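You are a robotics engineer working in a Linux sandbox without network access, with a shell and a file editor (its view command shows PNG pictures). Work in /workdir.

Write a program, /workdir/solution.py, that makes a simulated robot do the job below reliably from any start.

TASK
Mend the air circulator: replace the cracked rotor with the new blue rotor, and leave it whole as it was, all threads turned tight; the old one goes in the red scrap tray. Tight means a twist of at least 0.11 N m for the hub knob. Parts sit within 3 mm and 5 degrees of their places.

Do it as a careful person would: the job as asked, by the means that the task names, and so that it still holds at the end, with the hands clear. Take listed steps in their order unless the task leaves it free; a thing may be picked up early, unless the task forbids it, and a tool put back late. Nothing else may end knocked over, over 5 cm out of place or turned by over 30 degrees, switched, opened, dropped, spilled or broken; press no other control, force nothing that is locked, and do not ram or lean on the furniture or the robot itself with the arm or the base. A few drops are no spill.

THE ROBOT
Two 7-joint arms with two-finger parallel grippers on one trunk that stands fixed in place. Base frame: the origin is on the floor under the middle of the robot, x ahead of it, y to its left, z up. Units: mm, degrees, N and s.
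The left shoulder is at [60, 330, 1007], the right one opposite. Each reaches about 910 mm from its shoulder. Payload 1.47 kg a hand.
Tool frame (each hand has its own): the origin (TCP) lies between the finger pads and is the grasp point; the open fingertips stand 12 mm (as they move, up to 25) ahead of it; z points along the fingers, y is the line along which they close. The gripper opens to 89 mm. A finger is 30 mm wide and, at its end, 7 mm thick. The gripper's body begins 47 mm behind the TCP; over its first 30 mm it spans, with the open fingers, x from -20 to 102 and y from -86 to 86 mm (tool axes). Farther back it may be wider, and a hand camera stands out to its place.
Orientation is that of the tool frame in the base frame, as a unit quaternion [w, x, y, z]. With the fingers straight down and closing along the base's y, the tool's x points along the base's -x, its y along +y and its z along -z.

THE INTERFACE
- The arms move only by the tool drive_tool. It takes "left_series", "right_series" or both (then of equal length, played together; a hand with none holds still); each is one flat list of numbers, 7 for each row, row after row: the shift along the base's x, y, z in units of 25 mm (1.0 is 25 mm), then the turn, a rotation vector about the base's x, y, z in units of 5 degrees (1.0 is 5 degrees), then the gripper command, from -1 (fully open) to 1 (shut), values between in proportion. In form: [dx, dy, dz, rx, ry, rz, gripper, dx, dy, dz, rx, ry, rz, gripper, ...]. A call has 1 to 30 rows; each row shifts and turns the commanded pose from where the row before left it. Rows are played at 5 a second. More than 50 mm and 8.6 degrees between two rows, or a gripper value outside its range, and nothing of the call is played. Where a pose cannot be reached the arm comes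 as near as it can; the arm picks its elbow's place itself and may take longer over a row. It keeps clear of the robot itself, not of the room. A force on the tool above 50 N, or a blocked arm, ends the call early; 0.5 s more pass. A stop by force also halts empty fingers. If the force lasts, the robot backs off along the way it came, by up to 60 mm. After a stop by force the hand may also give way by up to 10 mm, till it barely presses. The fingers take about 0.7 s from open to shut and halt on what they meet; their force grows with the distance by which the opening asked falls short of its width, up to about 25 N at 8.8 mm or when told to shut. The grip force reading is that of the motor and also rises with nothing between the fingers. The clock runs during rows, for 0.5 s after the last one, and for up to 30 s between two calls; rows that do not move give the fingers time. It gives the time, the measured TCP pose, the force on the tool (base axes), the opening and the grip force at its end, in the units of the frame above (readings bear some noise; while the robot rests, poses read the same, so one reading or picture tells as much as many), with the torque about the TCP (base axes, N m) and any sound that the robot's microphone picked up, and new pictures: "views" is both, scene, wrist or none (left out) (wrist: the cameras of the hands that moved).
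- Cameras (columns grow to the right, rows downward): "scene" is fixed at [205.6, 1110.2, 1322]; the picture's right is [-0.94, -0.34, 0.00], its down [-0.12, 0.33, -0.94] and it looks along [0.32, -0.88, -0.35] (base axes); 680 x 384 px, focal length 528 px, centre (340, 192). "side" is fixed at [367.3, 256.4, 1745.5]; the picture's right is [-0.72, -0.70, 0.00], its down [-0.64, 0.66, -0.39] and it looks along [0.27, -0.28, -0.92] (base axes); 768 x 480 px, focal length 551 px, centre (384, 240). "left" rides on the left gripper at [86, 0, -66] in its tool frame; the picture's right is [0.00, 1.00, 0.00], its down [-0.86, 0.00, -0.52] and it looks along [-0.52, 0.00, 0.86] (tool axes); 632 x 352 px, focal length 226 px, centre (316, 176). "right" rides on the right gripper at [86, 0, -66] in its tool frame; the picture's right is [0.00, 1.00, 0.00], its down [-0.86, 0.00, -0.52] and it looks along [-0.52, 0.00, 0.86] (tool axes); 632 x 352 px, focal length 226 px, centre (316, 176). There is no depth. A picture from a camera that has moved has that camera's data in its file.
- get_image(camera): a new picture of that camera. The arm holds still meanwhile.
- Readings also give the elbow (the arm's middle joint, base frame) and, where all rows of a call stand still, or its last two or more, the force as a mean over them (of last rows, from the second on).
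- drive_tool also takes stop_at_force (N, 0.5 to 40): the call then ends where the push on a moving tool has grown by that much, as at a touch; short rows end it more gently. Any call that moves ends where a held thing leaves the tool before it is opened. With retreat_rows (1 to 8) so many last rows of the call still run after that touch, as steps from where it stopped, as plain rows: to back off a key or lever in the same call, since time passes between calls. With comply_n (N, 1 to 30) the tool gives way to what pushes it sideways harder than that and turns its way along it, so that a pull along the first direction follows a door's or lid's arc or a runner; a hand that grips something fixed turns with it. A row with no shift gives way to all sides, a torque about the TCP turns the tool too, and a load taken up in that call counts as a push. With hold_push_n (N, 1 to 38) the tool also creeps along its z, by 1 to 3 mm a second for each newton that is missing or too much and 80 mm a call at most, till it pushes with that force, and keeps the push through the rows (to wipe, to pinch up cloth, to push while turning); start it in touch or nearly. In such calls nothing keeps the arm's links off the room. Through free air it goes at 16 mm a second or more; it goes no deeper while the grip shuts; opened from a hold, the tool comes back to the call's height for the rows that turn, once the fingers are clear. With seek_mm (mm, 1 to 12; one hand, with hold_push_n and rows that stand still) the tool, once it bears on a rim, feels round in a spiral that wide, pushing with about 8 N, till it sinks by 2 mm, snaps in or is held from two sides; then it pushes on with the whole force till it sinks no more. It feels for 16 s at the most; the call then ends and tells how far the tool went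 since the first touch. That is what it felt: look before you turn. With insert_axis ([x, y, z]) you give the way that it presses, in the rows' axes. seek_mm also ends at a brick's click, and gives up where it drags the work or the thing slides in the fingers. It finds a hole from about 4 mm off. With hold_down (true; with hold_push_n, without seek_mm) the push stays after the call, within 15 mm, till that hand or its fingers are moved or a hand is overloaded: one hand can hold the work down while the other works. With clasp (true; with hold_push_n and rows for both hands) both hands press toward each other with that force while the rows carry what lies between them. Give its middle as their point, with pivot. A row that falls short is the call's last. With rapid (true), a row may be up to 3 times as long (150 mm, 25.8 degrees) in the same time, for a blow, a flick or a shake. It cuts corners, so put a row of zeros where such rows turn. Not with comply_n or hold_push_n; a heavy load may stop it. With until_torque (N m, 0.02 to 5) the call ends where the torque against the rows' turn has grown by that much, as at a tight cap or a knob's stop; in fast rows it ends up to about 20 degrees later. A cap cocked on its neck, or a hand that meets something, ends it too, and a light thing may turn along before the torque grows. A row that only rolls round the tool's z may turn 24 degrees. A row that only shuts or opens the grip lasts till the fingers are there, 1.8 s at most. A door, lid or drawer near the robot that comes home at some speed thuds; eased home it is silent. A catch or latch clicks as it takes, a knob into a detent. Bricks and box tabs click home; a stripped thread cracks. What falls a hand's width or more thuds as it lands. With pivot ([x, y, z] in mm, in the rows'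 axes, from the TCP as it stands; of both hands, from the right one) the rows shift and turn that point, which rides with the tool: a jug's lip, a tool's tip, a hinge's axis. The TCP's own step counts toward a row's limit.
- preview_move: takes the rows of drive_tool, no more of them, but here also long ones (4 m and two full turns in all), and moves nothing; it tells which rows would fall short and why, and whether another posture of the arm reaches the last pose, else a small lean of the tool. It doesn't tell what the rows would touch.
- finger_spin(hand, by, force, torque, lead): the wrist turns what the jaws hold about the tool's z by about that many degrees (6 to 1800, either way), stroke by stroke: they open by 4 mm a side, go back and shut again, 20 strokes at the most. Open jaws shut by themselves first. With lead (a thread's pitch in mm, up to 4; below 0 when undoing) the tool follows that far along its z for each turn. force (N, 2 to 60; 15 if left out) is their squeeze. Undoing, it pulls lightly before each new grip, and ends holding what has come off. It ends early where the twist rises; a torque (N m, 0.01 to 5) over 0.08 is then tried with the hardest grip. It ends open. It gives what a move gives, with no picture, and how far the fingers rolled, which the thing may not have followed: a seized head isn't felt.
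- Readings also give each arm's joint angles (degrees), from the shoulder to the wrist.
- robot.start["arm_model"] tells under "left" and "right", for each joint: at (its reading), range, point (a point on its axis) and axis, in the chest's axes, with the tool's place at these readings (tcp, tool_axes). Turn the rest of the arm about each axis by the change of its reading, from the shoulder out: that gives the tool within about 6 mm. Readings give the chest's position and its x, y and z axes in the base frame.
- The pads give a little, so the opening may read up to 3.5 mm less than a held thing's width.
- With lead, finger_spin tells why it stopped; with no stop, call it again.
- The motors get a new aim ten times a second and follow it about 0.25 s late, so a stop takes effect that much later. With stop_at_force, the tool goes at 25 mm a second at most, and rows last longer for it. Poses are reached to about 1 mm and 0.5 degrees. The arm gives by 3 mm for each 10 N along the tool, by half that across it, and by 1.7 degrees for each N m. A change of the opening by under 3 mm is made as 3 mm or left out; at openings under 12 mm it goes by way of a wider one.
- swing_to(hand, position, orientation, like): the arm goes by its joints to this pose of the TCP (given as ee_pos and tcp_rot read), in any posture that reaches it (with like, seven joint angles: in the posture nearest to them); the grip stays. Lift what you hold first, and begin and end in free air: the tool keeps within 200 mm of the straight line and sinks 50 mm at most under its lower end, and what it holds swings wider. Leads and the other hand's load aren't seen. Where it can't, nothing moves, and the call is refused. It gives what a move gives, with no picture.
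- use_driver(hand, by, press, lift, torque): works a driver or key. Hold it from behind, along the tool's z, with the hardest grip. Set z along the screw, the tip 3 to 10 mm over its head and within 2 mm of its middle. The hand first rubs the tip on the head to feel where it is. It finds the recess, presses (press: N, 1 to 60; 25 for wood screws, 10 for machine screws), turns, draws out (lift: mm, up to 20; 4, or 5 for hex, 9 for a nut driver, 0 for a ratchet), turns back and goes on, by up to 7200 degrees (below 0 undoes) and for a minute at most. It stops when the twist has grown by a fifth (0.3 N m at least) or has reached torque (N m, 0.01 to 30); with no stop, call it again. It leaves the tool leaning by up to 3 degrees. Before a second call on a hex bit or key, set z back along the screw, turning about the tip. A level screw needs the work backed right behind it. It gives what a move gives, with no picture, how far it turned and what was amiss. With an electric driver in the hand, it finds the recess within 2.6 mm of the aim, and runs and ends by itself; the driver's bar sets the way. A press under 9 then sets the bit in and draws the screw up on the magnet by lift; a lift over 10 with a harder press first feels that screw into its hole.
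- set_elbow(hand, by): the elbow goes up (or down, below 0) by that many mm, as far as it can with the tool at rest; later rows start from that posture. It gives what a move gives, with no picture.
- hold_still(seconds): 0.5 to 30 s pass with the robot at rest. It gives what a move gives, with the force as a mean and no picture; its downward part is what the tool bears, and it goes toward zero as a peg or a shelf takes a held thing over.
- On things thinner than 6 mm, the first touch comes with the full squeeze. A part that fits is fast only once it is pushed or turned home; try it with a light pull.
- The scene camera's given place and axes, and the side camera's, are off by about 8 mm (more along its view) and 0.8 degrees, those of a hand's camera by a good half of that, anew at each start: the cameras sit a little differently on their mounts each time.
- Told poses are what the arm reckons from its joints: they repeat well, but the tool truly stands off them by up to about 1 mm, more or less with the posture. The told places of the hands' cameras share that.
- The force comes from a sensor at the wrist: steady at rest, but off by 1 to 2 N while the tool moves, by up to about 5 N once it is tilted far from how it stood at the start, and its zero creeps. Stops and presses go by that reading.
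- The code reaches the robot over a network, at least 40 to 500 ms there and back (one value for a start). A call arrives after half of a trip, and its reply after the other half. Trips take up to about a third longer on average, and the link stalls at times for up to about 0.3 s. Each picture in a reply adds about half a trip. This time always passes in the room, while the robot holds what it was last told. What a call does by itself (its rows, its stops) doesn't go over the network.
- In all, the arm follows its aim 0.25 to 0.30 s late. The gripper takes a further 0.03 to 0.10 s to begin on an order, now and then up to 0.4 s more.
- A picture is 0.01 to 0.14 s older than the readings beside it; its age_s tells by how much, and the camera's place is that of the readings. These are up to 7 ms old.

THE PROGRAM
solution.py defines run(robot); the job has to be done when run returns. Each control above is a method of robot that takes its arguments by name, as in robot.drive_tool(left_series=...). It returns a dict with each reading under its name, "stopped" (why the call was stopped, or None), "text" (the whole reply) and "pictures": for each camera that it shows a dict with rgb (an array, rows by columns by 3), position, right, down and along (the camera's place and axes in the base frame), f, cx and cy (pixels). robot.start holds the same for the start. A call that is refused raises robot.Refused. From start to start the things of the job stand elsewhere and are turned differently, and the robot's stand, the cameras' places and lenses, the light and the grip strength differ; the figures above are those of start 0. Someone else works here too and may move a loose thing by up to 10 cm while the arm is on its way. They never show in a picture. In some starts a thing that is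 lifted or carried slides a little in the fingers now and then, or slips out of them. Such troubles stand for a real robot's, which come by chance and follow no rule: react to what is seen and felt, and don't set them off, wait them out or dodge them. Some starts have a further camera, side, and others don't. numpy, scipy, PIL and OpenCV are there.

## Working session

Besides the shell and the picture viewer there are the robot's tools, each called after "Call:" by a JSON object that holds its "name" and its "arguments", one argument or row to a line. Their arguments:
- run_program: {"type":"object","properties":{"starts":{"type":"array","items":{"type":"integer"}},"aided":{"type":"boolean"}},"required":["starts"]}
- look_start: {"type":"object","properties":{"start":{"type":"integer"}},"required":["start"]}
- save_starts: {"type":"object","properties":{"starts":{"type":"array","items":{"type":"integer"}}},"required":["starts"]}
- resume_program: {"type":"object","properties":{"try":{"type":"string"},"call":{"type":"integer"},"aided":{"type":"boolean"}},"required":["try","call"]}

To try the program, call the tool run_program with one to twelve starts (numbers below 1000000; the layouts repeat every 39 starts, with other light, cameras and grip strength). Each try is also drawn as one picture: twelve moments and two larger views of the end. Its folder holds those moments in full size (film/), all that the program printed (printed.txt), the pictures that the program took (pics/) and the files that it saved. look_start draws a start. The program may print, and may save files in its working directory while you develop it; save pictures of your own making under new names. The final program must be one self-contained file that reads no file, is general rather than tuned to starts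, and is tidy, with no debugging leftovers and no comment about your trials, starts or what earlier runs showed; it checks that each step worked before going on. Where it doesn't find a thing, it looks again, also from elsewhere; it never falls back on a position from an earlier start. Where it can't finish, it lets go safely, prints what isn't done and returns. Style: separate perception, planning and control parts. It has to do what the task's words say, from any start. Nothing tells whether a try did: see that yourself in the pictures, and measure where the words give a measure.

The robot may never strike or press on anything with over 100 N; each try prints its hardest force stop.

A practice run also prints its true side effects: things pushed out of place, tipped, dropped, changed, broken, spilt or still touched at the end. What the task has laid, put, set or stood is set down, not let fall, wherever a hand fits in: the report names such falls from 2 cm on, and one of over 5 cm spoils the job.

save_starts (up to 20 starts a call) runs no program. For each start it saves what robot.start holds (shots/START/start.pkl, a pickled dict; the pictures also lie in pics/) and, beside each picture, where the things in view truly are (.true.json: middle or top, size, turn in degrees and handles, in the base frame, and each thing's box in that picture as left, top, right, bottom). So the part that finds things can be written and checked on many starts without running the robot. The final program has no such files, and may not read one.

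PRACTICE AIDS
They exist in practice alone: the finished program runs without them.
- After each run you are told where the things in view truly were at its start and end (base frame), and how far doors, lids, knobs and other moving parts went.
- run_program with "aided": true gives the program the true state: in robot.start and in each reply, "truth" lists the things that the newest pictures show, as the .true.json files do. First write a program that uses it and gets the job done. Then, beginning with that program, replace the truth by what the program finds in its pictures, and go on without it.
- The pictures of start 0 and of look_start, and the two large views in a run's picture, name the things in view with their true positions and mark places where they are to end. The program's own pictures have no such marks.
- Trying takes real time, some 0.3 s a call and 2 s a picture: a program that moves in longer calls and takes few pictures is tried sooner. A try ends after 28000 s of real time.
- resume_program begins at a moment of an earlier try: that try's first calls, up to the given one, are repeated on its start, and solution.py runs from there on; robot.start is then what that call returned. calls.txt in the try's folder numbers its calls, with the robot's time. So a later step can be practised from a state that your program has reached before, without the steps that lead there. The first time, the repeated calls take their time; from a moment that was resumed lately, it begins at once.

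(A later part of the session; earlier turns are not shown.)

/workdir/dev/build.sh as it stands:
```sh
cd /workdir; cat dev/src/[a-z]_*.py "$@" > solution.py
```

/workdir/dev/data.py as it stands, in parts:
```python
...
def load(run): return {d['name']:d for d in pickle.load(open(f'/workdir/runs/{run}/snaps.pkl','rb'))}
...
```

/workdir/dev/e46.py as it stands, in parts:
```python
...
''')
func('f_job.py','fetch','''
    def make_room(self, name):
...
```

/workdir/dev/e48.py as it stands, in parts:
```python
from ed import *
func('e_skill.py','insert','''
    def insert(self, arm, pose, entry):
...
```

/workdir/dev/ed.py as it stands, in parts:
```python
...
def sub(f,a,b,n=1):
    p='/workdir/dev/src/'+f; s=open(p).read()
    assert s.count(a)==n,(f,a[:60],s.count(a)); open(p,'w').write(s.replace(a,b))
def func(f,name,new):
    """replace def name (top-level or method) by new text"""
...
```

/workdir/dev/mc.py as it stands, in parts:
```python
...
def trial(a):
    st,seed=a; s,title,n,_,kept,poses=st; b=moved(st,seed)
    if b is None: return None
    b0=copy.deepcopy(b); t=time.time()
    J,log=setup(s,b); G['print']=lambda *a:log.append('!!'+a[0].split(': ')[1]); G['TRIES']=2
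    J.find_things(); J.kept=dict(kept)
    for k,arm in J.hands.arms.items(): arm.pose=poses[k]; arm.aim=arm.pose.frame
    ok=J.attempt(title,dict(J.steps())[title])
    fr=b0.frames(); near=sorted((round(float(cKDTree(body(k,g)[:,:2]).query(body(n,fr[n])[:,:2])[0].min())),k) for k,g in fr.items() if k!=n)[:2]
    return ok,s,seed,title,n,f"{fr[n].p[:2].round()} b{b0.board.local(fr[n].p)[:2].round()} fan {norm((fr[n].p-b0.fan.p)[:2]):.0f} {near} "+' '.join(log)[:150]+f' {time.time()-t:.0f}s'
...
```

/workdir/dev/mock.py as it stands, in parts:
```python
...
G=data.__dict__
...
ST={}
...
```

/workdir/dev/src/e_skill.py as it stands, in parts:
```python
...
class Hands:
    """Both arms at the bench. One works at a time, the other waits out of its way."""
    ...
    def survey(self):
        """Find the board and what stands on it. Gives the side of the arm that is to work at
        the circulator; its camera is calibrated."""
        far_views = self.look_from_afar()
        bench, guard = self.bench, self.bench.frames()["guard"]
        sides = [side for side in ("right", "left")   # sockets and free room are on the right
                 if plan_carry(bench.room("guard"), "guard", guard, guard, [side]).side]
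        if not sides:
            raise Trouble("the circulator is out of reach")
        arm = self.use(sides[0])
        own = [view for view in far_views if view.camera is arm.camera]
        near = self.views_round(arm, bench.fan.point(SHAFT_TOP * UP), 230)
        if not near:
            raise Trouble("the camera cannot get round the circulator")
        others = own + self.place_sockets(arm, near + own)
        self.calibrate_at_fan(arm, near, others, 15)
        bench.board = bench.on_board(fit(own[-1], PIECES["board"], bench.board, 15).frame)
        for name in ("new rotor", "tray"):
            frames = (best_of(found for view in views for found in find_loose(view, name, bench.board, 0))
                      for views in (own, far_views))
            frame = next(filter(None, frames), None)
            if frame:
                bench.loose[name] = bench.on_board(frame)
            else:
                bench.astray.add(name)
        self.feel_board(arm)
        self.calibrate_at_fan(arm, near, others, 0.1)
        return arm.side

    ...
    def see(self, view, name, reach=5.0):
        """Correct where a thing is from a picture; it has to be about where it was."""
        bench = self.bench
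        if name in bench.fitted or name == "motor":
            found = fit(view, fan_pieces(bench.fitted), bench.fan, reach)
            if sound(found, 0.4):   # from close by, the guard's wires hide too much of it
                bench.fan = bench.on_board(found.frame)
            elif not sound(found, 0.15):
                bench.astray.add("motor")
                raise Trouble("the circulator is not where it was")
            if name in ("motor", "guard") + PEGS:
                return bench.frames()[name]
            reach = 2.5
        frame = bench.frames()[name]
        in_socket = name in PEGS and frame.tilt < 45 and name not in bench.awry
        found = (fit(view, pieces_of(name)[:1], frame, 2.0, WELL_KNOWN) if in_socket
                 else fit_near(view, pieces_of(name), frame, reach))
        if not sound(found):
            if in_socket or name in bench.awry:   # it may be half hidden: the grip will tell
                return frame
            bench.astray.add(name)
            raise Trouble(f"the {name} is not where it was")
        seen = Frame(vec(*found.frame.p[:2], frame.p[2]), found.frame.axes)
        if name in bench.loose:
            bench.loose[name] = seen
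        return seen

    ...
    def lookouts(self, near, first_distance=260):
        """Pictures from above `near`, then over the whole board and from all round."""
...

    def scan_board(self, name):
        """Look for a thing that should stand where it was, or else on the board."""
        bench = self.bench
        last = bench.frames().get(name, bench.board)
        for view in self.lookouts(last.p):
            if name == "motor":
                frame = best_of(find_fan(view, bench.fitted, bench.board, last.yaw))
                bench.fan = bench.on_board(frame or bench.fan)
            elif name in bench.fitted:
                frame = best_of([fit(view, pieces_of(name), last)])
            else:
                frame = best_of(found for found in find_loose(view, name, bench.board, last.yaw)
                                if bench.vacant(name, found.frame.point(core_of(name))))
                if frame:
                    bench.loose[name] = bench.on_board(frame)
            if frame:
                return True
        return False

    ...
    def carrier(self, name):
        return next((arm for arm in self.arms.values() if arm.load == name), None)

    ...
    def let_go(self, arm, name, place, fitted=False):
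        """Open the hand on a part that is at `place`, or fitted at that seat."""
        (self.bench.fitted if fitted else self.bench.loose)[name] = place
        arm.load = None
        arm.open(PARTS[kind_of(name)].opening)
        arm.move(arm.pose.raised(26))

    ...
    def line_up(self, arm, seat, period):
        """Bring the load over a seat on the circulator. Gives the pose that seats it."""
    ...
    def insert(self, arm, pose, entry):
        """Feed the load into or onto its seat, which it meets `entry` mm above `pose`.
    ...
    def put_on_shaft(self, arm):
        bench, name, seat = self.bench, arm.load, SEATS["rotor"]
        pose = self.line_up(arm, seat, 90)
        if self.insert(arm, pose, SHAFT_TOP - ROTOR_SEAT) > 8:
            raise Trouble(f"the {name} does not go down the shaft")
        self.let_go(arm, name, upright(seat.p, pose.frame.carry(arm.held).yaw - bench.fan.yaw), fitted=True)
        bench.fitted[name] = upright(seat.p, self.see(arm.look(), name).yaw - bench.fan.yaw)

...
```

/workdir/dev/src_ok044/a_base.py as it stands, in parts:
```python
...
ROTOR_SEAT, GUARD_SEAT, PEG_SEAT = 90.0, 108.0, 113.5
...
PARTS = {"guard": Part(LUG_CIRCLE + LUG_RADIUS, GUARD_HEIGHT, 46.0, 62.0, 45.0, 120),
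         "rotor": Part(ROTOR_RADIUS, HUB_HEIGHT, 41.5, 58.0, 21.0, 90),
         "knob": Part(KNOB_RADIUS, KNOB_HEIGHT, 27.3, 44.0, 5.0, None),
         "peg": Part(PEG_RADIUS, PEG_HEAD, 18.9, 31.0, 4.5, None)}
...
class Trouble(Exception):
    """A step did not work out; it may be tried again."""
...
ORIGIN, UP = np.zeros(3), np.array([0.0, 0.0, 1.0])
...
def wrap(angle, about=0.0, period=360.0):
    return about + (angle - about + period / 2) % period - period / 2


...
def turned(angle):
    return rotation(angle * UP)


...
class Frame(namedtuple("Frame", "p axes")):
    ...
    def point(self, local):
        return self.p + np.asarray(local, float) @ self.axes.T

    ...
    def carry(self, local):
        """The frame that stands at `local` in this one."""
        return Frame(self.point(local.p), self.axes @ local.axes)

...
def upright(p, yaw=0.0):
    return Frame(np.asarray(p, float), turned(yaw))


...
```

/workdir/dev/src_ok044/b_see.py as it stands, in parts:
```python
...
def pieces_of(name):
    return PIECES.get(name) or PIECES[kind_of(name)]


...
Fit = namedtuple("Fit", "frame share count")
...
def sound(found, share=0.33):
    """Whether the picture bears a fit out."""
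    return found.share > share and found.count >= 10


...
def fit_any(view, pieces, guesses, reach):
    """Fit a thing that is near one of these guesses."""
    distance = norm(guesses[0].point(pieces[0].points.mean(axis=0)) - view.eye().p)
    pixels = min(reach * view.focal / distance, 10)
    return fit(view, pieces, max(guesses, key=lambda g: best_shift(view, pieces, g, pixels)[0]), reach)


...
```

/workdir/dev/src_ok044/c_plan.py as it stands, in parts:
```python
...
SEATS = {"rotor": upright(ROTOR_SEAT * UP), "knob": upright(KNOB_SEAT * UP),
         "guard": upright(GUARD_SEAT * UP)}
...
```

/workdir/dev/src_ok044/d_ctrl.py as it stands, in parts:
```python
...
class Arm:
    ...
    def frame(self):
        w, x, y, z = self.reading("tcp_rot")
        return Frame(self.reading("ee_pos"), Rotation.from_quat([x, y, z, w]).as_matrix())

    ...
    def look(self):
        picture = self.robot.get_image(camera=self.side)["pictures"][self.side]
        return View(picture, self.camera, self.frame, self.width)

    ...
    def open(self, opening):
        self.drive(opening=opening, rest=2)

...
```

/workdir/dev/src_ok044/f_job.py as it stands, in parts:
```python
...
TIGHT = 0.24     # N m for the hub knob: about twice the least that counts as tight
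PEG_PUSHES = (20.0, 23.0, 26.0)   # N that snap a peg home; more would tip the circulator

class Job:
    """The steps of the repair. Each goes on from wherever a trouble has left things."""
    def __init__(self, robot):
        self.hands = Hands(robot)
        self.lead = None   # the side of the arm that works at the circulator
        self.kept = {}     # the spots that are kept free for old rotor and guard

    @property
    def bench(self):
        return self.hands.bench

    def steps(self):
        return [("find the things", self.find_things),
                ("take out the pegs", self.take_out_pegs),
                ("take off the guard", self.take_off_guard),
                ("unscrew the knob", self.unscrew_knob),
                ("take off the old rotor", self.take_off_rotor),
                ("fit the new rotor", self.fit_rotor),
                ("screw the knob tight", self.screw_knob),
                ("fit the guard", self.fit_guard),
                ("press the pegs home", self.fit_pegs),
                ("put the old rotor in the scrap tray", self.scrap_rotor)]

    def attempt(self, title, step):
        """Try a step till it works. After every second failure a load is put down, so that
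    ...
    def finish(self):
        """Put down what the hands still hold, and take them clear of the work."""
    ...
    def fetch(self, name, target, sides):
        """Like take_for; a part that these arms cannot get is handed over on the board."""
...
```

```bash
cd /workdir/dev && cat > yw2.py <<'EOF'
import pickle,glob,os
w=lambda a:(a+45)%90-45
out=[]
for f in sorted(glob.glob('/workdir/runs/0[2-4]*/snaps.pkl')):
    try: S=pickle.load(open(f,'rb'))
    except Exception: continue
    seq=[]
    for d in S:
        t={x['name']:x for x in d.get('truth',[])}
        if 'new blue rotor' in t and 'circulator motor' in t and abs(t['new blue rotor']['centre'][2]-847)<1.5:
            k=t.get('hub knob'); seq.append((bool(k and abs(k['centre'][2]-873)<1.5),w(t['new blue rotor']['yaw']-t['circulator motor']['yaw'])))
    a=[y for k,y in seq if not k]; b=[y for k,y in seq if k]
    if a and b: out.append((os.path.basename(os.path.dirname(f)),a[0],b[0]-a[0],b[-1]))
print(len(out)); import collections
print('change in tightening',sorted(collections.Counter(round(o[2]) for o in out).items()))
print('final',sorted(collections.Counter(round(o[3]) for o in out).items()))
print([o for o in out if abs(o[2])>2.5])
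EOF
timeout 550 python yw2.py; cd /workdir; cat > solution.py <<'EOF'
def run(robot):
    r = robot.start
    print(r["time"], r["right_ee_pos"], r["right_tcp_rot"], r["right_contact_force"], r["right_moment"], r["right_width"], r.get("stopped"))
EOF
```

```text
59
change in tightening [(-1, 2), (0, 53), (1, 3), (4, 1)]
final [(-1, 4), (0, 30), (1, 23), (2, 1), (6, 1)]
[('033_start201', -3.0, 4.0, 1.0)]
```

Call:
{"name": "resume_program", "arguments": {
  "try": "045_start1036",
  "call": 178
}}

```text
start 1036: the program ran to its end; ended at 704 s after 0 calls; force stops 0; side effects: none; picture: runs/050_start1036/film.png
truly, at the start (base frame, mm): circulator motor middle [713.0, -150.0, 807.0], turned -70.0 degrees; new blue rotor middle [562.0, 192.0, 757.0], turned 80.0 degrees; wire guard middle [713.0, -150.0, 878.0], turned -70.0 degrees; hub knob middle [700.0, -155.0, 873.0], turned -70.0 degrees; guard peg middle [798.0, -118.0, 858.0], turned -70.0 degrees; guard peg middle [620.0, -88.0, 858.0], turned -70.0 degrees; guard peg middle [683.0, -257.0, 858.0], turned -70.0 degrees; cracked rotor middle [700.0, -155.0, 847.0], turned -70.0 degrees; scrap top [765.0, 280.0, 746.0], turned -91.0 degrees
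truly, at the end (base frame, mm): circulator motor middle [712.0, -150.0, 807.0], turned -70.0 degrees; new blue rotor middle [699.0, -155.0, 847.0], turned 21.0 degrees; wire guard middle [716.0, -400.0, 770.0], turned -70.0 degrees; hub knob middle [699.0, -155.0, 873.0], turned -101.0 degrees; guard peg middle [554.0, -202.0, 760.0], turned 0.0 degrees; guard peg middle [552.0, -303.0, 760.0], turned -34.0 degrees; guard peg middle [553.0, -253.0, 760.0], turned -174.0 degrees; cracked rotor middle [625.0, 25.0, 757.0], turned -55.0 degrees; scrap top [765.0, 280.0, 746.0], turned -91.0 degrees; blue job board middle [691.0, -54.0, 743.0], turned -91.0 degrees; circulator leaflet middle [1000.0, -113.0, 863.0], turned -92.0 degrees
703.7 [644.5, -169.9, 953.2] [-0.017, 0.945, 0.205, 0.253] [1.1, 0.3, -0.9] [-0.04, 0.09, -0.02] 88.7 None
```

```bash
cd /workdir && sh dev/build.sh && md5sum solution.py
```

```text
56a655590f10aadd70af701b7aacca39  solution.py
```

```bash
cd /workdir/dev && export OMP_NUM_THREADS=1 OPENBLAS_NUM_THREADS=1 && cat > e49.py <<'EOF'
from ed import *
sub('e_skill.py','''    def scan_board(self, name):
''','''    def look_into_fan(self):
        """See from above where the open circulator stands, and how the new rotor is turned."""
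        bench, name = self.bench, "new rotor"
        for view in itertools.islice(self.lookouts(bench.fan.point(GUARD_SEAT * UP), 200), 1):
            seat = self.see(view, "motor").carry(SEATS["rotor"])
            guesses = [upright(seat.p, seat.yaw + turn) for turn in range(-45, 45, 3)]
            found = fit_any(view, pieces_of(name), guesses, 3)
            if sound(found):
                bench.fitted[name] = upright(SEATS["rotor"].p, found.frame.yaw - seat.yaw)

    def scan_board(self, name):
''')
sub('f_job.py','''        self.kept = {}     # the spots that are kept free for old rotor and guard

    @property
    def bench(self):
        return self.hands.bench

    def steps(self):
        return [("find the things", self.find_things),
                ("take out the pegs", self.take_out_pegs),
                ("take off the guard", self.take_off_guard),
                ("unscrew the knob", self.unscrew_knob),
                ("take off the old rotor", self.take_off_rotor),
                ("fit the new rotor", self.fit_rotor),
                ("screw the knob tight", self.screw_knob),
                ("fit the guard", self.fit_guard),
                ("press the pegs home", self.fit_pegs),
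                ("put the old rotor in the scrap tray", self.scrap_rotor)]
''','''        self.kept = {}     # the spots that are kept free for old rotor and guard
        self.steps = [("find the things", self.find_things),
                      ("take out the pegs", self.take_out_pegs),
                      ("take off the guard", self.take_off_guard),
                      ("unscrew the knob", self.unscrew_knob),
                      ("take off the old rotor", self.take_off_rotor),
                      ("fit the new rotor", self.fit_rotor),
                      ("screw the knob tight", self.screw_knob),
                      ("check the new rotor", self.check_rotor),
                      ("fit the guard", self.fit_guard),
                      ("press the pegs home", self.fit_pegs),
                      ("put the old rotor in the scrap tray", self.scrap_rotor)]

    @property
    def bench(self):
        return self.hands.bench
''')
func('f_job.py','fit_rotor','''
    def rotor_twist(self):
        """By how much the new rotor's blades are turned from where the old ones were."""
        return abs(wrap(self.bench.fitted["new rotor"].yaw, 0, PARTS["rotor"].period))

    def fit_rotor(self):
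        """With its blades as the old ones were. If it twists on its way down, it is set anew."""
        name, bench = "new rotor", self.bench
        for _ in range(3):
            if name not in bench.fitted or self.rotor_twist() > MOST_TWIST - 1:
                self.hands.put_on_shaft(self.fetch(name, bench.fan.carry(SEATS["rotor"]), [self.lead]))
''')
func('f_job.py','fit_guard','''
    def check_rotor(self):
        """If the rotor has turned while the knob went on, both are fitted once more."""
        self.hands.look_into_fan()
        if self.rotor_twist() > MOST_TWIST:
            print("check the new rotor: it has turned on the shaft")
            self.steps[1:1] = [("unscrew the knob again", self.unscrew_knob),
                               ("set the new rotor straight", self.fit_rotor),
                               ("screw the knob tight again", self.screw_knob)]

    def fit_guard(self):
        bench, hands, seat = self.bench, self.hands, SEATS["guard"]
        if "guard" in bench.fitted:
            return
        if not hands.carrier("guard"):
            hands.look_into_fan()
        arm = self.fetch("guard", bench.fan.carry(seat), [self.lead])
        if hands.insert(arm, hands.line_up(arm, seat, 360), 4.6) > 2:
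            raise Trouble("the guard does not sit down on the motor")
        hands.let_go(arm, "guard", seat, fitted=True)
        hands.see(arm.look(), "guard")
''')
sub('f_job.py','''PEG_PUSHES =''','''MOST_TWIST = 4.5   # degrees that the new rotor may be turned from its place
PEG_PUSHES =''')
func('f_job.py','run','''
def run(robot):
    job = Job(robot)
    while job.steps and job.attempt(*job.steps[0]):
        job.steps.pop(0)
    job.finish()
    left = "; ".join(title for title, _ in job.steps)
    print(f"Not done: {left}" if left else "The circulator is mended.")
''')
EOF
python e49.py && sed -i 's/J\.steps()/list(J.steps)/' mock.py mc.py && cat >> mock.py <<'EOF'
EOF
sed -i "s/^ST={}/G['fit_any']=lambda view,pieces,guesses,reach: Fit(guesses[len(guesses)\/\/2],1,100)\nST={}/" mock.py
cat > twist.py <<'EOF'


# ---- fault injection: the first time, the rotor is set twisted without the program knowing
_pos=Hands.put_on_shaft; _T={'n':0}
def _pos2(self,arm):
    if _T['n'] or arm.load!='new rotor': return _pos(self,arm)
    seat=SEATS['rotor']; tw=[-12,8,-25,40,-6,15][int(abs(self.bench.fan.p[0])+abs(self.bench.fan.p[1]))%6]
    SEATS['rotor']=upright(seat.p,tw)
    try: _pos(self,arm)
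    finally: SEATS['rotor']=seat
    _T['n']=1; print('TWIST',tw)
_fr=Job.fit_rotor
def _fr2(self):
    if _T['n']: return _fr(self)
    self.hands.put_on_shaft(self.fetch('new rotor',self.bench.fan.carry(SEATS['rotor']),[self.lead]))
_sk=Job.screw_knob
def _sk2(self):
    _sk(self)
    if _T['n']==1: _T['n']=2; self.bench.fitted['new rotor']=SEATS['rotor']
Hands.put_on_shaft=_pos2; Job.fit_rotor=_fr2; Job.screw_knob=_sk2
_lif=Hands.look_into_fan
def _lif2(self):
    _lif(self); print('SEEN',round(wrap(self.bench.fitted['new rotor'].yaw,0,90),1))
Hands.look_into_fan=_lif2
EOF
timeout 500 python mock.py 'range(0,39,4)' x | cut -c1-200; cd /workdir; sh dev/build.sh dev/dbg.py dev/twist.py; python -c "import ast;ast.parse(open('solution.py').read())"
```

```text
24 thi:r-17/0.2 >S0.2 sec:r0/0.1 >S0.2 fir:r-10/0.1 >BED0.4 gua:r0/0.0 >[,14,-335]0.0 kno:r0/0.0 >[-115,,48]0.0 old:l8/0.1 >[72,335]0.0 new:r14/0.2 >F0.1 kno:r0/0.0 >F0.0 gua:r0/0.0 >F0.0 sec:r0/0.2 >
36 thi:r-42/0.1 >S0.6 sec:r-30/0.1 >S0.3 fir:r0/0.1 >BED0.6 gua:r8/0.0 >[,70,-365]0.4 kno:r0/0.0 >[-115,-380]0.2 old:r0/0.0 >[-23,16]0.0 new:r8/0.0 >F0.0 kno:r0/0.2 >F0.0 gua:r8/0.4 >F0.0 fir:r60/0.4 
```

Call:
{"name": "run_program", "arguments": {
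  "starts": [280,286,292,295,301,307],
  "aided": true
}}

```text
start 280: the program ran to its end; ended at 1451 s after 359 calls; force stops 0; side effects: none; picture: runs/051_start280/film.png
truly, at the start (base frame, mm): circulator motor middle [370.0, -202.0, 807.0], turned -133.0 degrees; new blue rotor middle [266.0, 163.0, 757.0], turned 1.0 degrees; wire guard middle [370.0, -202.0, 878.0], turned -133.0 degrees; hub knob middle [360.0, -193.0, 873.0], turned -133.0 degrees; guard peg middle [436.0, -264.0, 858.0], turned -133.0 degrees; guard peg middle [383.0, -91.0, 858.0], turned -133.0 degrees; guard peg middle [260.0, -223.0, 858.0], turned -133.0 degrees; cracked rotor middle [360.0, -193.0, 847.0], turned -133.0 degrees; scrap top [454.0, 298.0, 746.0], turned -90.0 degrees; blue job board middle [381.0, -36.0, 743.0], turned -90.0 degrees; circulator leaflet middle [672.0, -130.0, 863.0], turned -87.0 degrees; red scrap tray middle [454.0, 298.0, 758.0], turned -90.0 degrees
truly, at the end (base frame, mm): circulator motor middle [370.0, -202.0, 807.0], turned -133.0 degrees; new blue rotor middle [359.0, -192.0, 847.0], turned -43.0 degrees; wire guard middle [369.0, -202.0, 878.0], turned -133.0 degrees; hub knob middle [359.0, -192.0, 873.0], turned 44.0 degrees; guard peg middle [435.0, -263.0, 858.0], turned -133.0 degrees; guard peg middle [383.0, -91.0, 859.0], turned -132.0 degrees; guard peg middle [260.0, -222.0, 858.0], turned -123.0 degrees; cracked rotor middle [454.0, 297.0, 761.0], turned -74.0 degrees; scrap top [454.0, 298.0, 746.0], turned -90.0 degrees; red scrap tray middle [454.0, 298.0, 758.0], turned -90.0 degrees
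TWIST -6
SEEN -6.0
check the new rotor: it has turned on the shaft
SEEN -0.2
The circulator is mended.

start 286: the program ran to its end; ended at 1492 s after 420 calls; force stops 0; side effects: none; picture: runs/051_start286/film.png
truly, at the start (base frame, mm): circulator motor middle [613.0, -233.0, 807.0], turned -77.0 degrees; new blue rotor middle [501.0, 183.0, 757.0], turned 66.0 degrees; wire guard middle [613.0, -233.0, 878.0], turned -77.0 degrees; hub knob middle [599.0, -236.0, 873.0], turned -77.0 degrees; guard peg middle [700.0, -212.0, 858.0], turned -77.0 degrees; guard peg middle [528.0, -161.0, 858.0], turned -77.0 degrees; guard peg middle [569.0, -336.0, 858.0], turned -77.0 degrees; cracked rotor middle [599.0, -236.0, 847.0], turned -77.0 degrees; scrap top [703.0, 297.0, 746.0], turned -90.0 degrees; blue job board middle [632.0, -37.0, 743.0], turned -90.0 degrees
truly, at the end (base frame, mm): circulator motor middle [613.0, -233.0, 807.0], turned -77.0 degrees; new blue rotor middle [600.0, -236.0, 847.0], turned 13.0 degrees; wire guard middle [613.0, -233.0, 878.0], turned -77.0 degrees; hub knob middle [599.0, -237.0, 873.0], turned -91.0 degrees; guard peg middle [700.0, -213.0, 858.0], turned 82.0 degrees; guard peg middle [528.0, -161.0, 858.0], turned -63.0 degrees; guard peg middle [569.0, -336.0, 858.0], turned -76.0 degrees; cracked rotor middle [705.0, 296.0, 761.0], turned -31.0 degrees; scrap top [704.0, 297.0, 746.0], turned -90.0 degrees
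TWIST 8
SEEN 8.1
check the new rotor: it has turned on the shaft
unscrew the knob again: the knob is not where it was
unscrew the knob again: the knob is not where it was
SEEN -0.1
The circulator is mended.

start 292: the program ran to its end; ended at 1447 s after 362 calls; force stops 0; side effects: none; picture: runs/051_start292/film.png
truly, at the start (base frame, mm): circulator motor middle [586.0, -71.0, 807.0], turned -93.0 degrees; new blue rotor middle [553.0, 127.0, 757.0], turned -91.0 degrees; wire guard middle [586.0, -71.0, 878.0], turned -93.0 degrees; hub knob middle [572.0, -71.0, 873.0], turned -93.0 degrees; guard peg middle [676.0, -75.0, 858.0], turned -93.0 degrees; guard peg middle [525.0, 22.0, 858.0], turned -93.0 degrees; guard peg middle [516.0, -158.0, 858.0], turned -93.0 degrees; cracked rotor middle [572.0, -71.0, 847.0], turned -93.0 degrees; scrap top [707.0, 288.0, 746.0], turned -91.0 degrees; blue job board middle [633.0, -46.0, 743.0], turned -91.0 degrees; red scrap tray middle [707.0, 288.0, 758.0], turned -91.0 degrees
truly, at the end (base frame, mm): circulator motor middle [587.0, -71.0, 807.0], turned -93.0 degrees; new blue rotor middle [574.0, -70.0, 847.0], turned -93.0 degrees; wire guard middle [587.0, -70.0, 878.0], turned -93.0 degrees; hub knob middle [573.0, -70.0, 873.0], turned 55.0 degrees; guard peg middle [677.0, -75.0, 858.0], turned -95.0 degrees; guard peg middle [526.0, 23.0, 858.0], turned -93.0 degrees; guard peg middle [516.0, -157.0, 858.0], turned -95.0 degrees; cracked rotor middle [708.0, 288.0, 761.0], turned -47.0 degrees; scrap top [707.0, 288.0, 746.0], turned -91.0 degrees
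TWIST 15
SEEN 14.5
check the new rotor: it has turned on the shaft
unscrew the knob again: the knob is not where it was
unscrew the knob again: the knob is not where it was
unscrew the knob again: the knob is not where it was
unscrew the knob again: the knob is not where it was
unscrew the knob again: the knob is not where it was
unscrew the knob again: the knob is not where it was
SEEN 0.0
The circulator is mended.

start 295: the program ran to its end; ended at 1015 s after 333 calls; force stops 0; side effects: none; picture: runs/051_start295/film.png
truly, at the start (base frame, mm): circulator motor middle [713.0, -150.0, 807.0], turned -70.0 degrees; new blue rotor middle [562.0, 192.0, 757.0], turned 80.0 degrees; wire guard middle [713.0, -150.0, 878.0], turned -70.0 degrees; hub knob middle [700.0, -155.0, 873.0], turned -70.0 degrees; guard peg middle [797.0, -119.0, 858.0], turned -70.0 degrees; guard peg middle [620.0, -88.0, 858.0], turned -70.0 degrees; guard peg middle [683.0, -257.0, 858.0], turned -70.0 degrees; cracked rotor middle [700.0, -155.0, 847.0], turned -70.0 degrees; scrap top [765.0, 279.0, 746.0], turned -91.0 degrees
truly, at the end (base frame, mm): circulator motor middle [713.0, -149.0, 807.0], turned -70.0 degrees; new blue rotor middle [700.0, -154.0, 847.0], turned 9.0 degrees; wire guard middle [716.0, -400.0, 770.0], turned -69.0 degrees; hub knob middle [700.0, -154.0, 873.0], turned 116.0 degrees; guard peg middle [554.0, -203.0, 760.0], turned 0.0 degrees; guard peg middle [553.0, -302.0, 760.0], turned -36.0 degrees; guard peg middle [553.0, -252.0, 760.0], turned -174.0 degrees; cracked rotor middle [625.0, 26.0, 757.0], turned -54.0 degrees; scrap top [765.0, 279.0, 746.0], turned -91.0 degrees
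TWIST -12
SEEN -11.5
check the new rotor: it has turned on the shaft
unscrew the knob again: the knob is not where it was
unscrew the knob again: the knob is not where it was
unscrew the knob again: the knob is not where it was
unscrew the knob again: the knob is not where it was
unscrew the knob again: the knob is not where it was
unscrew the knob again: the knob is not where it was
unscrew the knob again: the knob is not where it was
unscrew the knob again: the knob is not where it was
Not done: unscrew the knob again; set the new rotor straight; screw the knob tight again; fit the guard; press the pegs home; put the old rotor in the scrap tray

start 301: the program ran to its end; ended at 1384 s after 315 calls; force stops 0; side effects: none; picture: runs/051_start301/film.png
truly, at the start (base frame, mm): circulator motor middle [600.0, -179.0, 807.0], turned -122.0 degrees; new blue rotor middle [557.0, 100.0, 757.0], turned -91.0 degrees; wire guard middle [600.0, -179.0, 878.0], turned -122.0 degrees; hub knob middle [588.0, -172.0, 873.0], turned -122.0 degrees; guard peg middle [677.0, -227.0, 858.0], turned -122.0 degrees; guard peg middle [591.0, -68.0, 858.0], turned -122.0 degrees; guard peg middle [496.0, -221.0, 858.0], turned -122.0 degrees; cracked rotor middle [588.0, -172.0, 847.0], turned -122.0 degrees; scrap top [711.0, 261.0, 746.0], turned -91.0 degrees
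truly, at the end (base frame, mm): circulator motor middle [600.0, -179.0, 807.0], turned -122.0 degrees; new blue rotor middle [589.0, -171.0, 847.0], turned -123.0 degrees; wire guard middle [600.0, -179.0, 878.0], turned -122.0 degrees; hub knob middle [588.0, -171.0, 873.0], turned -120.0 degrees; guard peg middle [676.0, -227.0, 858.0], turned -123.0 degrees; guard peg middle [593.0, -67.0, 859.0], turned -121.0 degrees; guard peg middle [496.0, -219.0, 858.0], turned -106.0 degrees; cracked rotor middle [710.0, 260.0, 761.0], turned -32.0 degrees; scrap top [711.0, 261.0, 746.0], turned -91.0 degrees
TWIST 40
SEEN 40.2
check the new rotor: it has turned on the shaft
SEEN -0.6
The circulator is mended.

start 307: the program ran to its end; ended at 1341 s after 332 calls; force stops 0; side effects: none; picture: runs/051_start307/film.png
truly, at the start (base frame, mm): circulator motor middle [567.0, -177.0, 807.0], turned -77.0 degrees; new blue rotor middle [518.0, 112.0, 757.0], turned -90.0 degrees; wire guard middle [567.0, -177.0, 878.0], turned -77.0 degrees; hub knob middle [553.0, -180.0, 873.0], turned -77.0 degrees; guard peg middle [655.0, -156.0, 858.0], turned -77.0 degrees; guard peg middle [482.0, -104.0, 858.0], turned -77.0 degrees; guard peg middle [524.0, -280.0, 858.0], turned -77.0 degrees; cracked rotor middle [553.0, -180.0, 847.0], turned -77.0 degrees; scrap top [670.0, 275.0, 746.0], turned -90.0 degrees; blue job board middle [600.0, -60.0, 743.0], turned -90.0 degrees; red scrap tray middle [670.0, 275.0, 758.0], turned -90.0 degrees; circulator leaflet middle [895.0, -33.0, 863.0], turned -89.0 degrees
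truly, at the end (base frame, mm): circulator motor middle [568.0, -177.0, 807.0], turned -77.0 degrees; new blue rotor middle [554.0, -181.0, 847.0], turned -76.0 degrees; wire guard middle [567.0, -177.0, 878.0], turned -77.0 degrees; hub knob middle [554.0, -181.0, 873.0], turned -76.0 degrees; guard peg middle [655.0, -157.0, 858.0], turned -76.0 degrees; guard peg middle [482.0, -105.0, 859.0], turned -77.0 degrees; guard peg middle [524.0, -280.0, 858.0], turned -78.0 degrees; cracked rotor middle [671.0, 275.0, 761.0], turned -107.0 degrees; scrap top [670.0, 275.0, 746.0], turned -90.0 degrees
TWIST -25
SEEN -25.0
check the new rotor: it has turned on the shaft
SEEN 0.2
The circulator is mended.
```

```bash
cd /workdir/dev && export OMP_NUM_THREADS=1 OPENBLAS_NUM_THREADS=1 && for s in 295 292 286 280; do echo $s; grep -A3 "LOOK.*grip_knob" ../runs/051_start$s/log.txt | grep "LOOK\|fit " | cut -c1-140 | head -9; done; cat sh.py | head -20
```

```text
295
 195.6 LOOK 17 grasp<grip_knob<unscrew_knob
 195.6    fit motor see<grasp 0.76/207 moved [0.1, -0.1, -0.1] 0.3 err [-0.4, 0.4, -0.4] yaw 0.1 tilt 0.0/0
 195.6    fit knob fit_near<see 0.73/45 moved [0.0, -0.1, -0.1] 4.7 err [-0.5, 0.5, -0.4] tilt 0.0/0
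 672.5 LOOK 29 grasp<grip_knob<unscrew_knob
 672.5    fit motor see<grasp 0.74/202 moved [0.3, -0.3, -0.1] 0.1 err [-0.3, 0.4, -0.3] yaw -0.2 tilt 0.0/0
 672.5    fit knob fit_near<see 0.27/17 moved [0.2, 0.4, -0.0] 1.9 err [-0.3, 1.0, -0.3] tilt 0.0/0
 695.5 LOOK 35 grasp<grip_knob<unscrew_knob
 695.5    fit motor see<grasp 0.75/204 moved [0.0, 0.2, -0.1] 0.0 err [-0.3, 0.6, -0.4] yaw -0.1 tilt 0.0/0
 695.5    fit knob fit_near<see 0.24/15 moved [0.5, -0.2, 0.0] 2.1 err [0.1, 0.6, -0.2] tilt 0.0/0
292
 208.8 LOOK 17 grasp<grip_knob<unscrew_knob
 208.8    fit motor see<grasp 0.74/205 moved [-0.7, 0.2, 0.4] 0.5 err [-0.7, -1.3, 0.5] yaw -0.9 tilt 0.0/0
 208.8    fit knob fit_near<see 0.61/41 moved [-0.3, -0.3, -0.3] 1.5 err [-1.0, -0.9, -0.3] tilt 0.0/0
 743.7 LOOK 34 grasp<grip_knob<unscrew_knob
 743.7    fit motor see<grasp 0.73/203 moved [0.1, -0.1, 0.3] 0.8 err [-1.3, -1.3, 0.4] yaw 0.0 tilt 0.0/0
 743.7    fit knob fit_near<see 0.31/21 moved [0.3, 0.1, 0.1] 3.6 err [-0.9, -0.5, 0.1] tilt 0.0/0
 758.0 LOOK 37 grasp<grip_knob<unscrew_knob
 758.0    fit motor see<grasp 0.76/207 moved [0.2, 0.0, 0.2] 0.0 err [-1.1, -1.3, 0.3] yaw 0.0 tilt 0.0/0
 758.0    fit knob fit_near<see 0.30/20 moved [0.2, -0.1, -0.0] 5.4 err [-0.8, -0.7, 0.0] tilt 0.0/0
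286
 228.9 LOOK 21 grasp<grip_knob<unscrew_knob
 228.9    fit motor see<grasp 0.70/197 moved [0.1, 0.4, 0.2] 0.5 err [1.7, -0.0, 0.5] yaw -0.2 tilt 0.0/0
 228.9    fit knob fit_near<see 0.73/47 moved [-0.3, -0.4, -0.3] 2.9 err [0.8, 0.5, 0.0] tilt 0.0/0
 688.1 LOOK 33 grasp<grip_knob<unscrew_knob
 688.1    fit motor see<grasp 0.70/196 moved [0.4, 0.1, 0.4] 0.9 err [1.7, -0.3, 0.7] yaw -0.4 tilt 0.0/0
 688.1    fit knob fit_near<see 0.25/16 moved [-0.0, -0.0, 0.1] 0.7 err [1.0, 0.6, 0.5] tilt 0.0/0
 748.3 LOOK 44 grasp<grip_knob<unscrew_knob
 748.3    fit motor see<grasp 0.71/198 moved [-0.2, 0.1, 0.2] 0.1 err [1.5, -0.2, 0.6] yaw -0.3 tilt 0.0/0
 748.3    fit knob fit_near<see 0.28/18 moved [0.2, 0.3, 0.1] 1.0 err [1.1, 1.0, 0.5] tilt 0.0/0
280
 240.2 LOOK 21 grasp<grip_knob<unscrew_knob
 240.2    fit motor see<grasp 0.65/213 moved [0.1, 0.0, 0.4] 0.3 err [-0.9, 0.4, 0.9] yaw 0.1 tilt 0.0/0
 240.2    fit knob fit_near<see 0.71/47 moved [-0.1, -0.1, 0.1] 1.3 err [-1.3, -0.2, 0.5] tilt 0.0/0
 762.2 LOOK 38 grasp<grip_knob<unscrew_knob
 762.2    fit motor see<grasp 0.65/211 moved [0.5, 0.4, 0.3] 0.6 err [-0.4, 0.5, 0.8] yaw 0.0 tilt 0.0/0
 762.2    fit knob fit_near<see 0.36/24 moved [0.2, 0.2, 0.2] 0.8 err [-0.5, 0.2, 0.6] tilt 0.0/0
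# usage: sh.py run idx,idx.. [scale] [full] : draws logged views with their fits
from data import *
def getviews(run):
    S=pickle.load(open(f'/workdir/runs/{run}/snaps.pkl','rb')); V=[]
    for d in S:
        c=Camera(); c.mount=d['mount']; c.cast=d['cast']; V.append(View(d,c,Frame(*d['tool']),d['width']))
    return S,V
if __name__=='__main__':
    ims=[]
    for spec in sys.argv[1].split('+'):
        run,idx=spec.split(':'); S,V=getviews(run)
        for i in eval('['+idx+']'):
            d,v=S[i],V[i]
            items=[([Piece(*p) for p in f[1]],Frame(*f[2])) for f in d['fits'] if f[0]!='board' and not('find_' in f[6] and f[4]<.3)]
            if len(sys.argv)>2 and sys.argv[2]=='full': ims.append(draw(v,items,1,(316,176),c=(316,176),tag=f'{run[-4:]} {i}'))
            else: ims.append(draw(v,items,int(sys.argv[2]) if len(sys.argv)>2 else 3,(80,60),c=(316,215),tag=f'{run[-4:]} {i}'))
    sheet(ims,int(sys.argv[3]) if len(sys.argv)>3 else 3)
```

```bash
cd /workdir/dev && export OMP_NUM_THREADS=1 OPENBLAS_NUM_THREADS=1 && python sh.py 051_start295:17,29+051_start292:34 3 3
```

```text
(no output)
```

View /workdir/dev/m1.png

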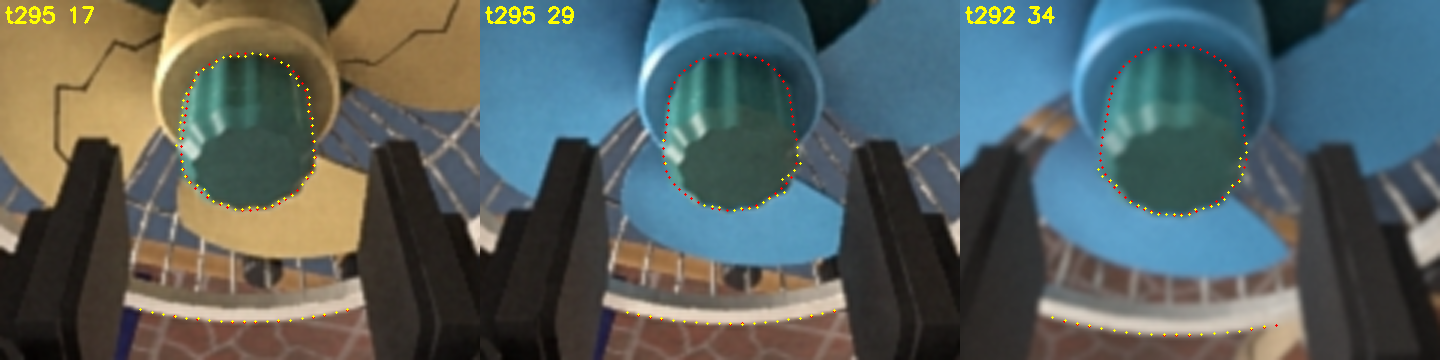

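```bash
cd /workdir/dev && cat > e50.py <<'EOF'
from ed import *
sub('e_skill.py','''            if in_socket or name in bench.awry:   # it may be half hidden: the grip will tell
                return frame
''','''            if in_socket or name in bench.awry or name == "knob" and name in bench.fitted:
                return frame   # it may be half hidden, or faint against the hub: the grip will tell
''')
EOF
python e50.py; cd /workdir; sh dev/build.sh dev/dbg.py dev/twist.py; python -c "import ast;ast.parse(open('solution.py').read())"
```

```text
(no output)
```

Call:
{"name": "run_program", "arguments": {
  "starts": [286,292,295,315],
  "aided": true
}}

```text
start 286: the program ran to its end; ended at 1378 s after 362 calls; force stops 0; side effects: none; picture: runs/052_start286/film.png
truly, at the start (base frame, mm): circulator motor middle [613.0, -233.0, 807.0], turned -77.0 degrees; new blue rotor middle [501.0, 183.0, 757.0], turned 66.0 degrees; wire guard middle [613.0, -233.0, 878.0], turned -77.0 degrees; hub knob middle [599.0, -236.0, 873.0], turned -77.0 degrees; guard peg middle [700.0, -212.0, 858.0], turned -77.0 degrees; guard peg middle [528.0, -161.0, 858.0], turned -77.0 degrees; guard peg middle [569.0, -336.0, 858.0], turned -77.0 degrees; cracked rotor middle [599.0, -236.0, 847.0], turned -77.0 degrees; scrap top [703.0, 297.0, 746.0], turned -90.0 degrees; blue job board middle [632.0, -37.0, 743.0], turned -90.0 degrees
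truly, at the end (base frame, mm): circulator motor middle [610.0, -232.0, 807.0], turned -77.0 degrees; new blue rotor middle [597.0, -235.0, 847.0], turned 13.0 degrees; wire guard middle [611.0, -232.0, 878.0], turned -77.0 degrees; hub knob middle [597.0, -235.0, 873.0], turned -93.0 degrees; guard peg middle [698.0, -213.0, 858.0], turned 102.0 degrees; guard peg middle [526.0, -159.0, 858.0], turned -62.0 degrees; guard peg middle [565.0, -335.0, 859.0], turned -76.0 degrees; cracked rotor middle [704.0, 297.0, 761.0], turned -31.0 degrees; scrap top [704.0, 298.0, 746.0], turned -90.0 degrees
TWIST 8
SEEN 7.4
check the new rotor: it has turned on the shaft
SEEN -0.2
The circulator is mended.

start 292: the program ran to its end; ended at 1365 s after 317 calls; force stops 0; side effects: none; picture: runs/052_start292/film.png
truly, at the start (base frame, mm): circulator motor middle [586.0, -71.0, 807.0], turned -93.0 degrees; new blue rotor middle [553.0, 127.0, 757.0], turned -91.0 degrees; wire guard middle [586.0, -71.0, 878.0], turned -93.0 degrees; hub knob middle [572.0, -71.0, 873.0], turned -93.0 degrees; guard peg middle [676.0, -75.0, 858.0], turned -93.0 degrees; guard peg middle [525.0, 22.0, 858.0], turned -93.0 degrees; guard peg middle [516.0, -158.0, 858.0], turned -93.0 degrees; cracked rotor middle [572.0, -71.0, 847.0], turned -93.0 degrees; scrap top [707.0, 288.0, 746.0], turned -91.0 degrees; blue job board middle [633.0, -46.0, 743.0], turned -91.0 degrees; red scrap tray middle [707.0, 288.0, 758.0], turned -91.0 degrees
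truly, at the end (base frame, mm): circulator motor middle [585.0, -72.0, 807.0], turned -93.0 degrees; new blue rotor middle [572.0, -71.0, 847.0], turned -93.0 degrees; wire guard middle [586.0, -72.0, 878.0], turned -93.0 degrees; hub knob middle [571.0, -71.0, 873.0], turned -100.0 degrees; guard peg middle [675.0, -77.0, 858.0], turned -96.0 degrees; guard peg middle [524.0, 22.0, 858.0], turned -93.0 degrees; guard peg middle [515.0, -158.0, 858.0], turned -94.0 degrees; cracked rotor middle [708.0, 287.0, 761.0], turned -48.0 degrees; scrap top [707.0, 288.0, 746.0], turned -91.0 degrees
TWIST 15
SEEN 14.3
check the new rotor: it has turned on the shaft
SEEN -0.3
The circulator is mended.

start 295: the program ran to its end; ended at 1392 s after 344 calls; force stops 1, the hardest at 50 N; side effects: none; picture: runs/052_start295/film.png
truly, at the start (base frame, mm): circulator motor middle [713.0, -150.0, 807.0], turned -70.0 degrees; new blue rotor middle [562.0, 192.0, 757.0], turned 80.0 degrees; wire guard middle [713.0, -150.0, 878.0], turned -70.0 degrees; hub knob middle [700.0, -155.0, 873.0], turned -70.0 degrees; guard peg middle [797.0, -119.0, 858.0], turned -70.0 degrees; guard peg middle [620.0, -88.0, 858.0], turned -70.0 degrees; guard peg middle [683.0, -257.0, 858.0], turned -70.0 degrees; cracked rotor middle [700.0, -155.0, 847.0], turned -70.0 degrees; scrap top [765.0, 279.0, 746.0], turned -91.0 degrees
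truly, at the end (base frame, mm): circulator motor middle [716.0, -151.0, 807.0], turned -67.0 degrees; new blue rotor middle [704.0, -156.0, 847.0], turned 23.0 degrees; wire guard middle [716.0, -151.0, 878.0], turned -67.0 degrees; guard peg middle [799.0, -116.0, 858.0], turned -65.0 degrees; guard peg middle [620.0, -94.0, 858.0], turned -68.0 degrees; guard peg middle [690.0, -260.0, 858.0], turned -68.0 degrees; cracked rotor middle [765.0, 279.0, 761.0], turned 36.0 degrees; scrap top [765.0, 279.0, 746.0], turned -91.0 degrees
TWIST 8
SEEN 8.4
check the new rotor: it has turned on the shaft
SEEN -0.2
press the pegs home: stopped in row 1 (right hand): the force on the tool passed its limit at 50 N (the readings are from after the stop); the commanded pose is now the measured one
The circulator is mended.

start 315: the program ran to its end; ended at 1326 s after 335 calls; force stops 0; side effects: none; picture: runs/052_start315/film.png
truly, at the start (base frame, mm): circulator motor middle [657.0, -180.0, 807.0], turned -75.0 degrees; new blue rotor middle [618.0, 62.0, 757.0], turned -90.0 degrees; wire guard middle [657.0, -180.0, 878.0], turned -75.0 degrees; hub knob middle [644.0, -184.0, 873.0], turned -75.0 degrees; guard peg middle [744.0, -157.0, 858.0], turned -75.0 degrees; guard peg middle [571.0, -110.0, 858.0], turned -75.0 degrees; guard peg middle [616.0, -284.0, 858.0], turned -75.0 degrees; cracked rotor middle [644.0, -184.0, 847.0], turned -75.0 degrees; scrap top [770.0, 225.0, 746.0], turned -90.0 degrees
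truly, at the end (base frame, mm): circulator motor middle [659.0, -182.0, 807.0], turned -77.0 degrees; new blue rotor middle [646.0, -184.0, 847.0], turned -77.0 degrees; wire guard middle [659.0, -181.0, 878.0], turned -77.0 degrees; hub knob middle [646.0, -185.0, 873.0], turned 101.0 degrees; guard peg middle [747.0, -161.0, 858.0], turned -80.0 degrees; guard peg middle [574.0, -109.0, 859.0], turned -78.0 degrees; guard peg middle [615.0, -284.0, 858.0], turned -71.0 degrees; cracked rotor middle [770.0, 225.0, 761.0], turned -76.0 degrees; scrap top [770.0, 225.0, 746.0], turned -90.0 degrees
truly, parts that move: brown carton back bottom flap turns from 90 (shut) to 0 (open) degrees: 0 at the start, 0 to 0 on the way, 0 at the end; brown carton front bottom flap turns from 90 (shut) to 0 (open) degrees: 0 at the start, 0 to 0 on the way, 0 at the end
TWIST -25
SEEN -24.0
check the new rotor: it has turned on the shaft
SEEN -0.1
The circulator is mended.
```

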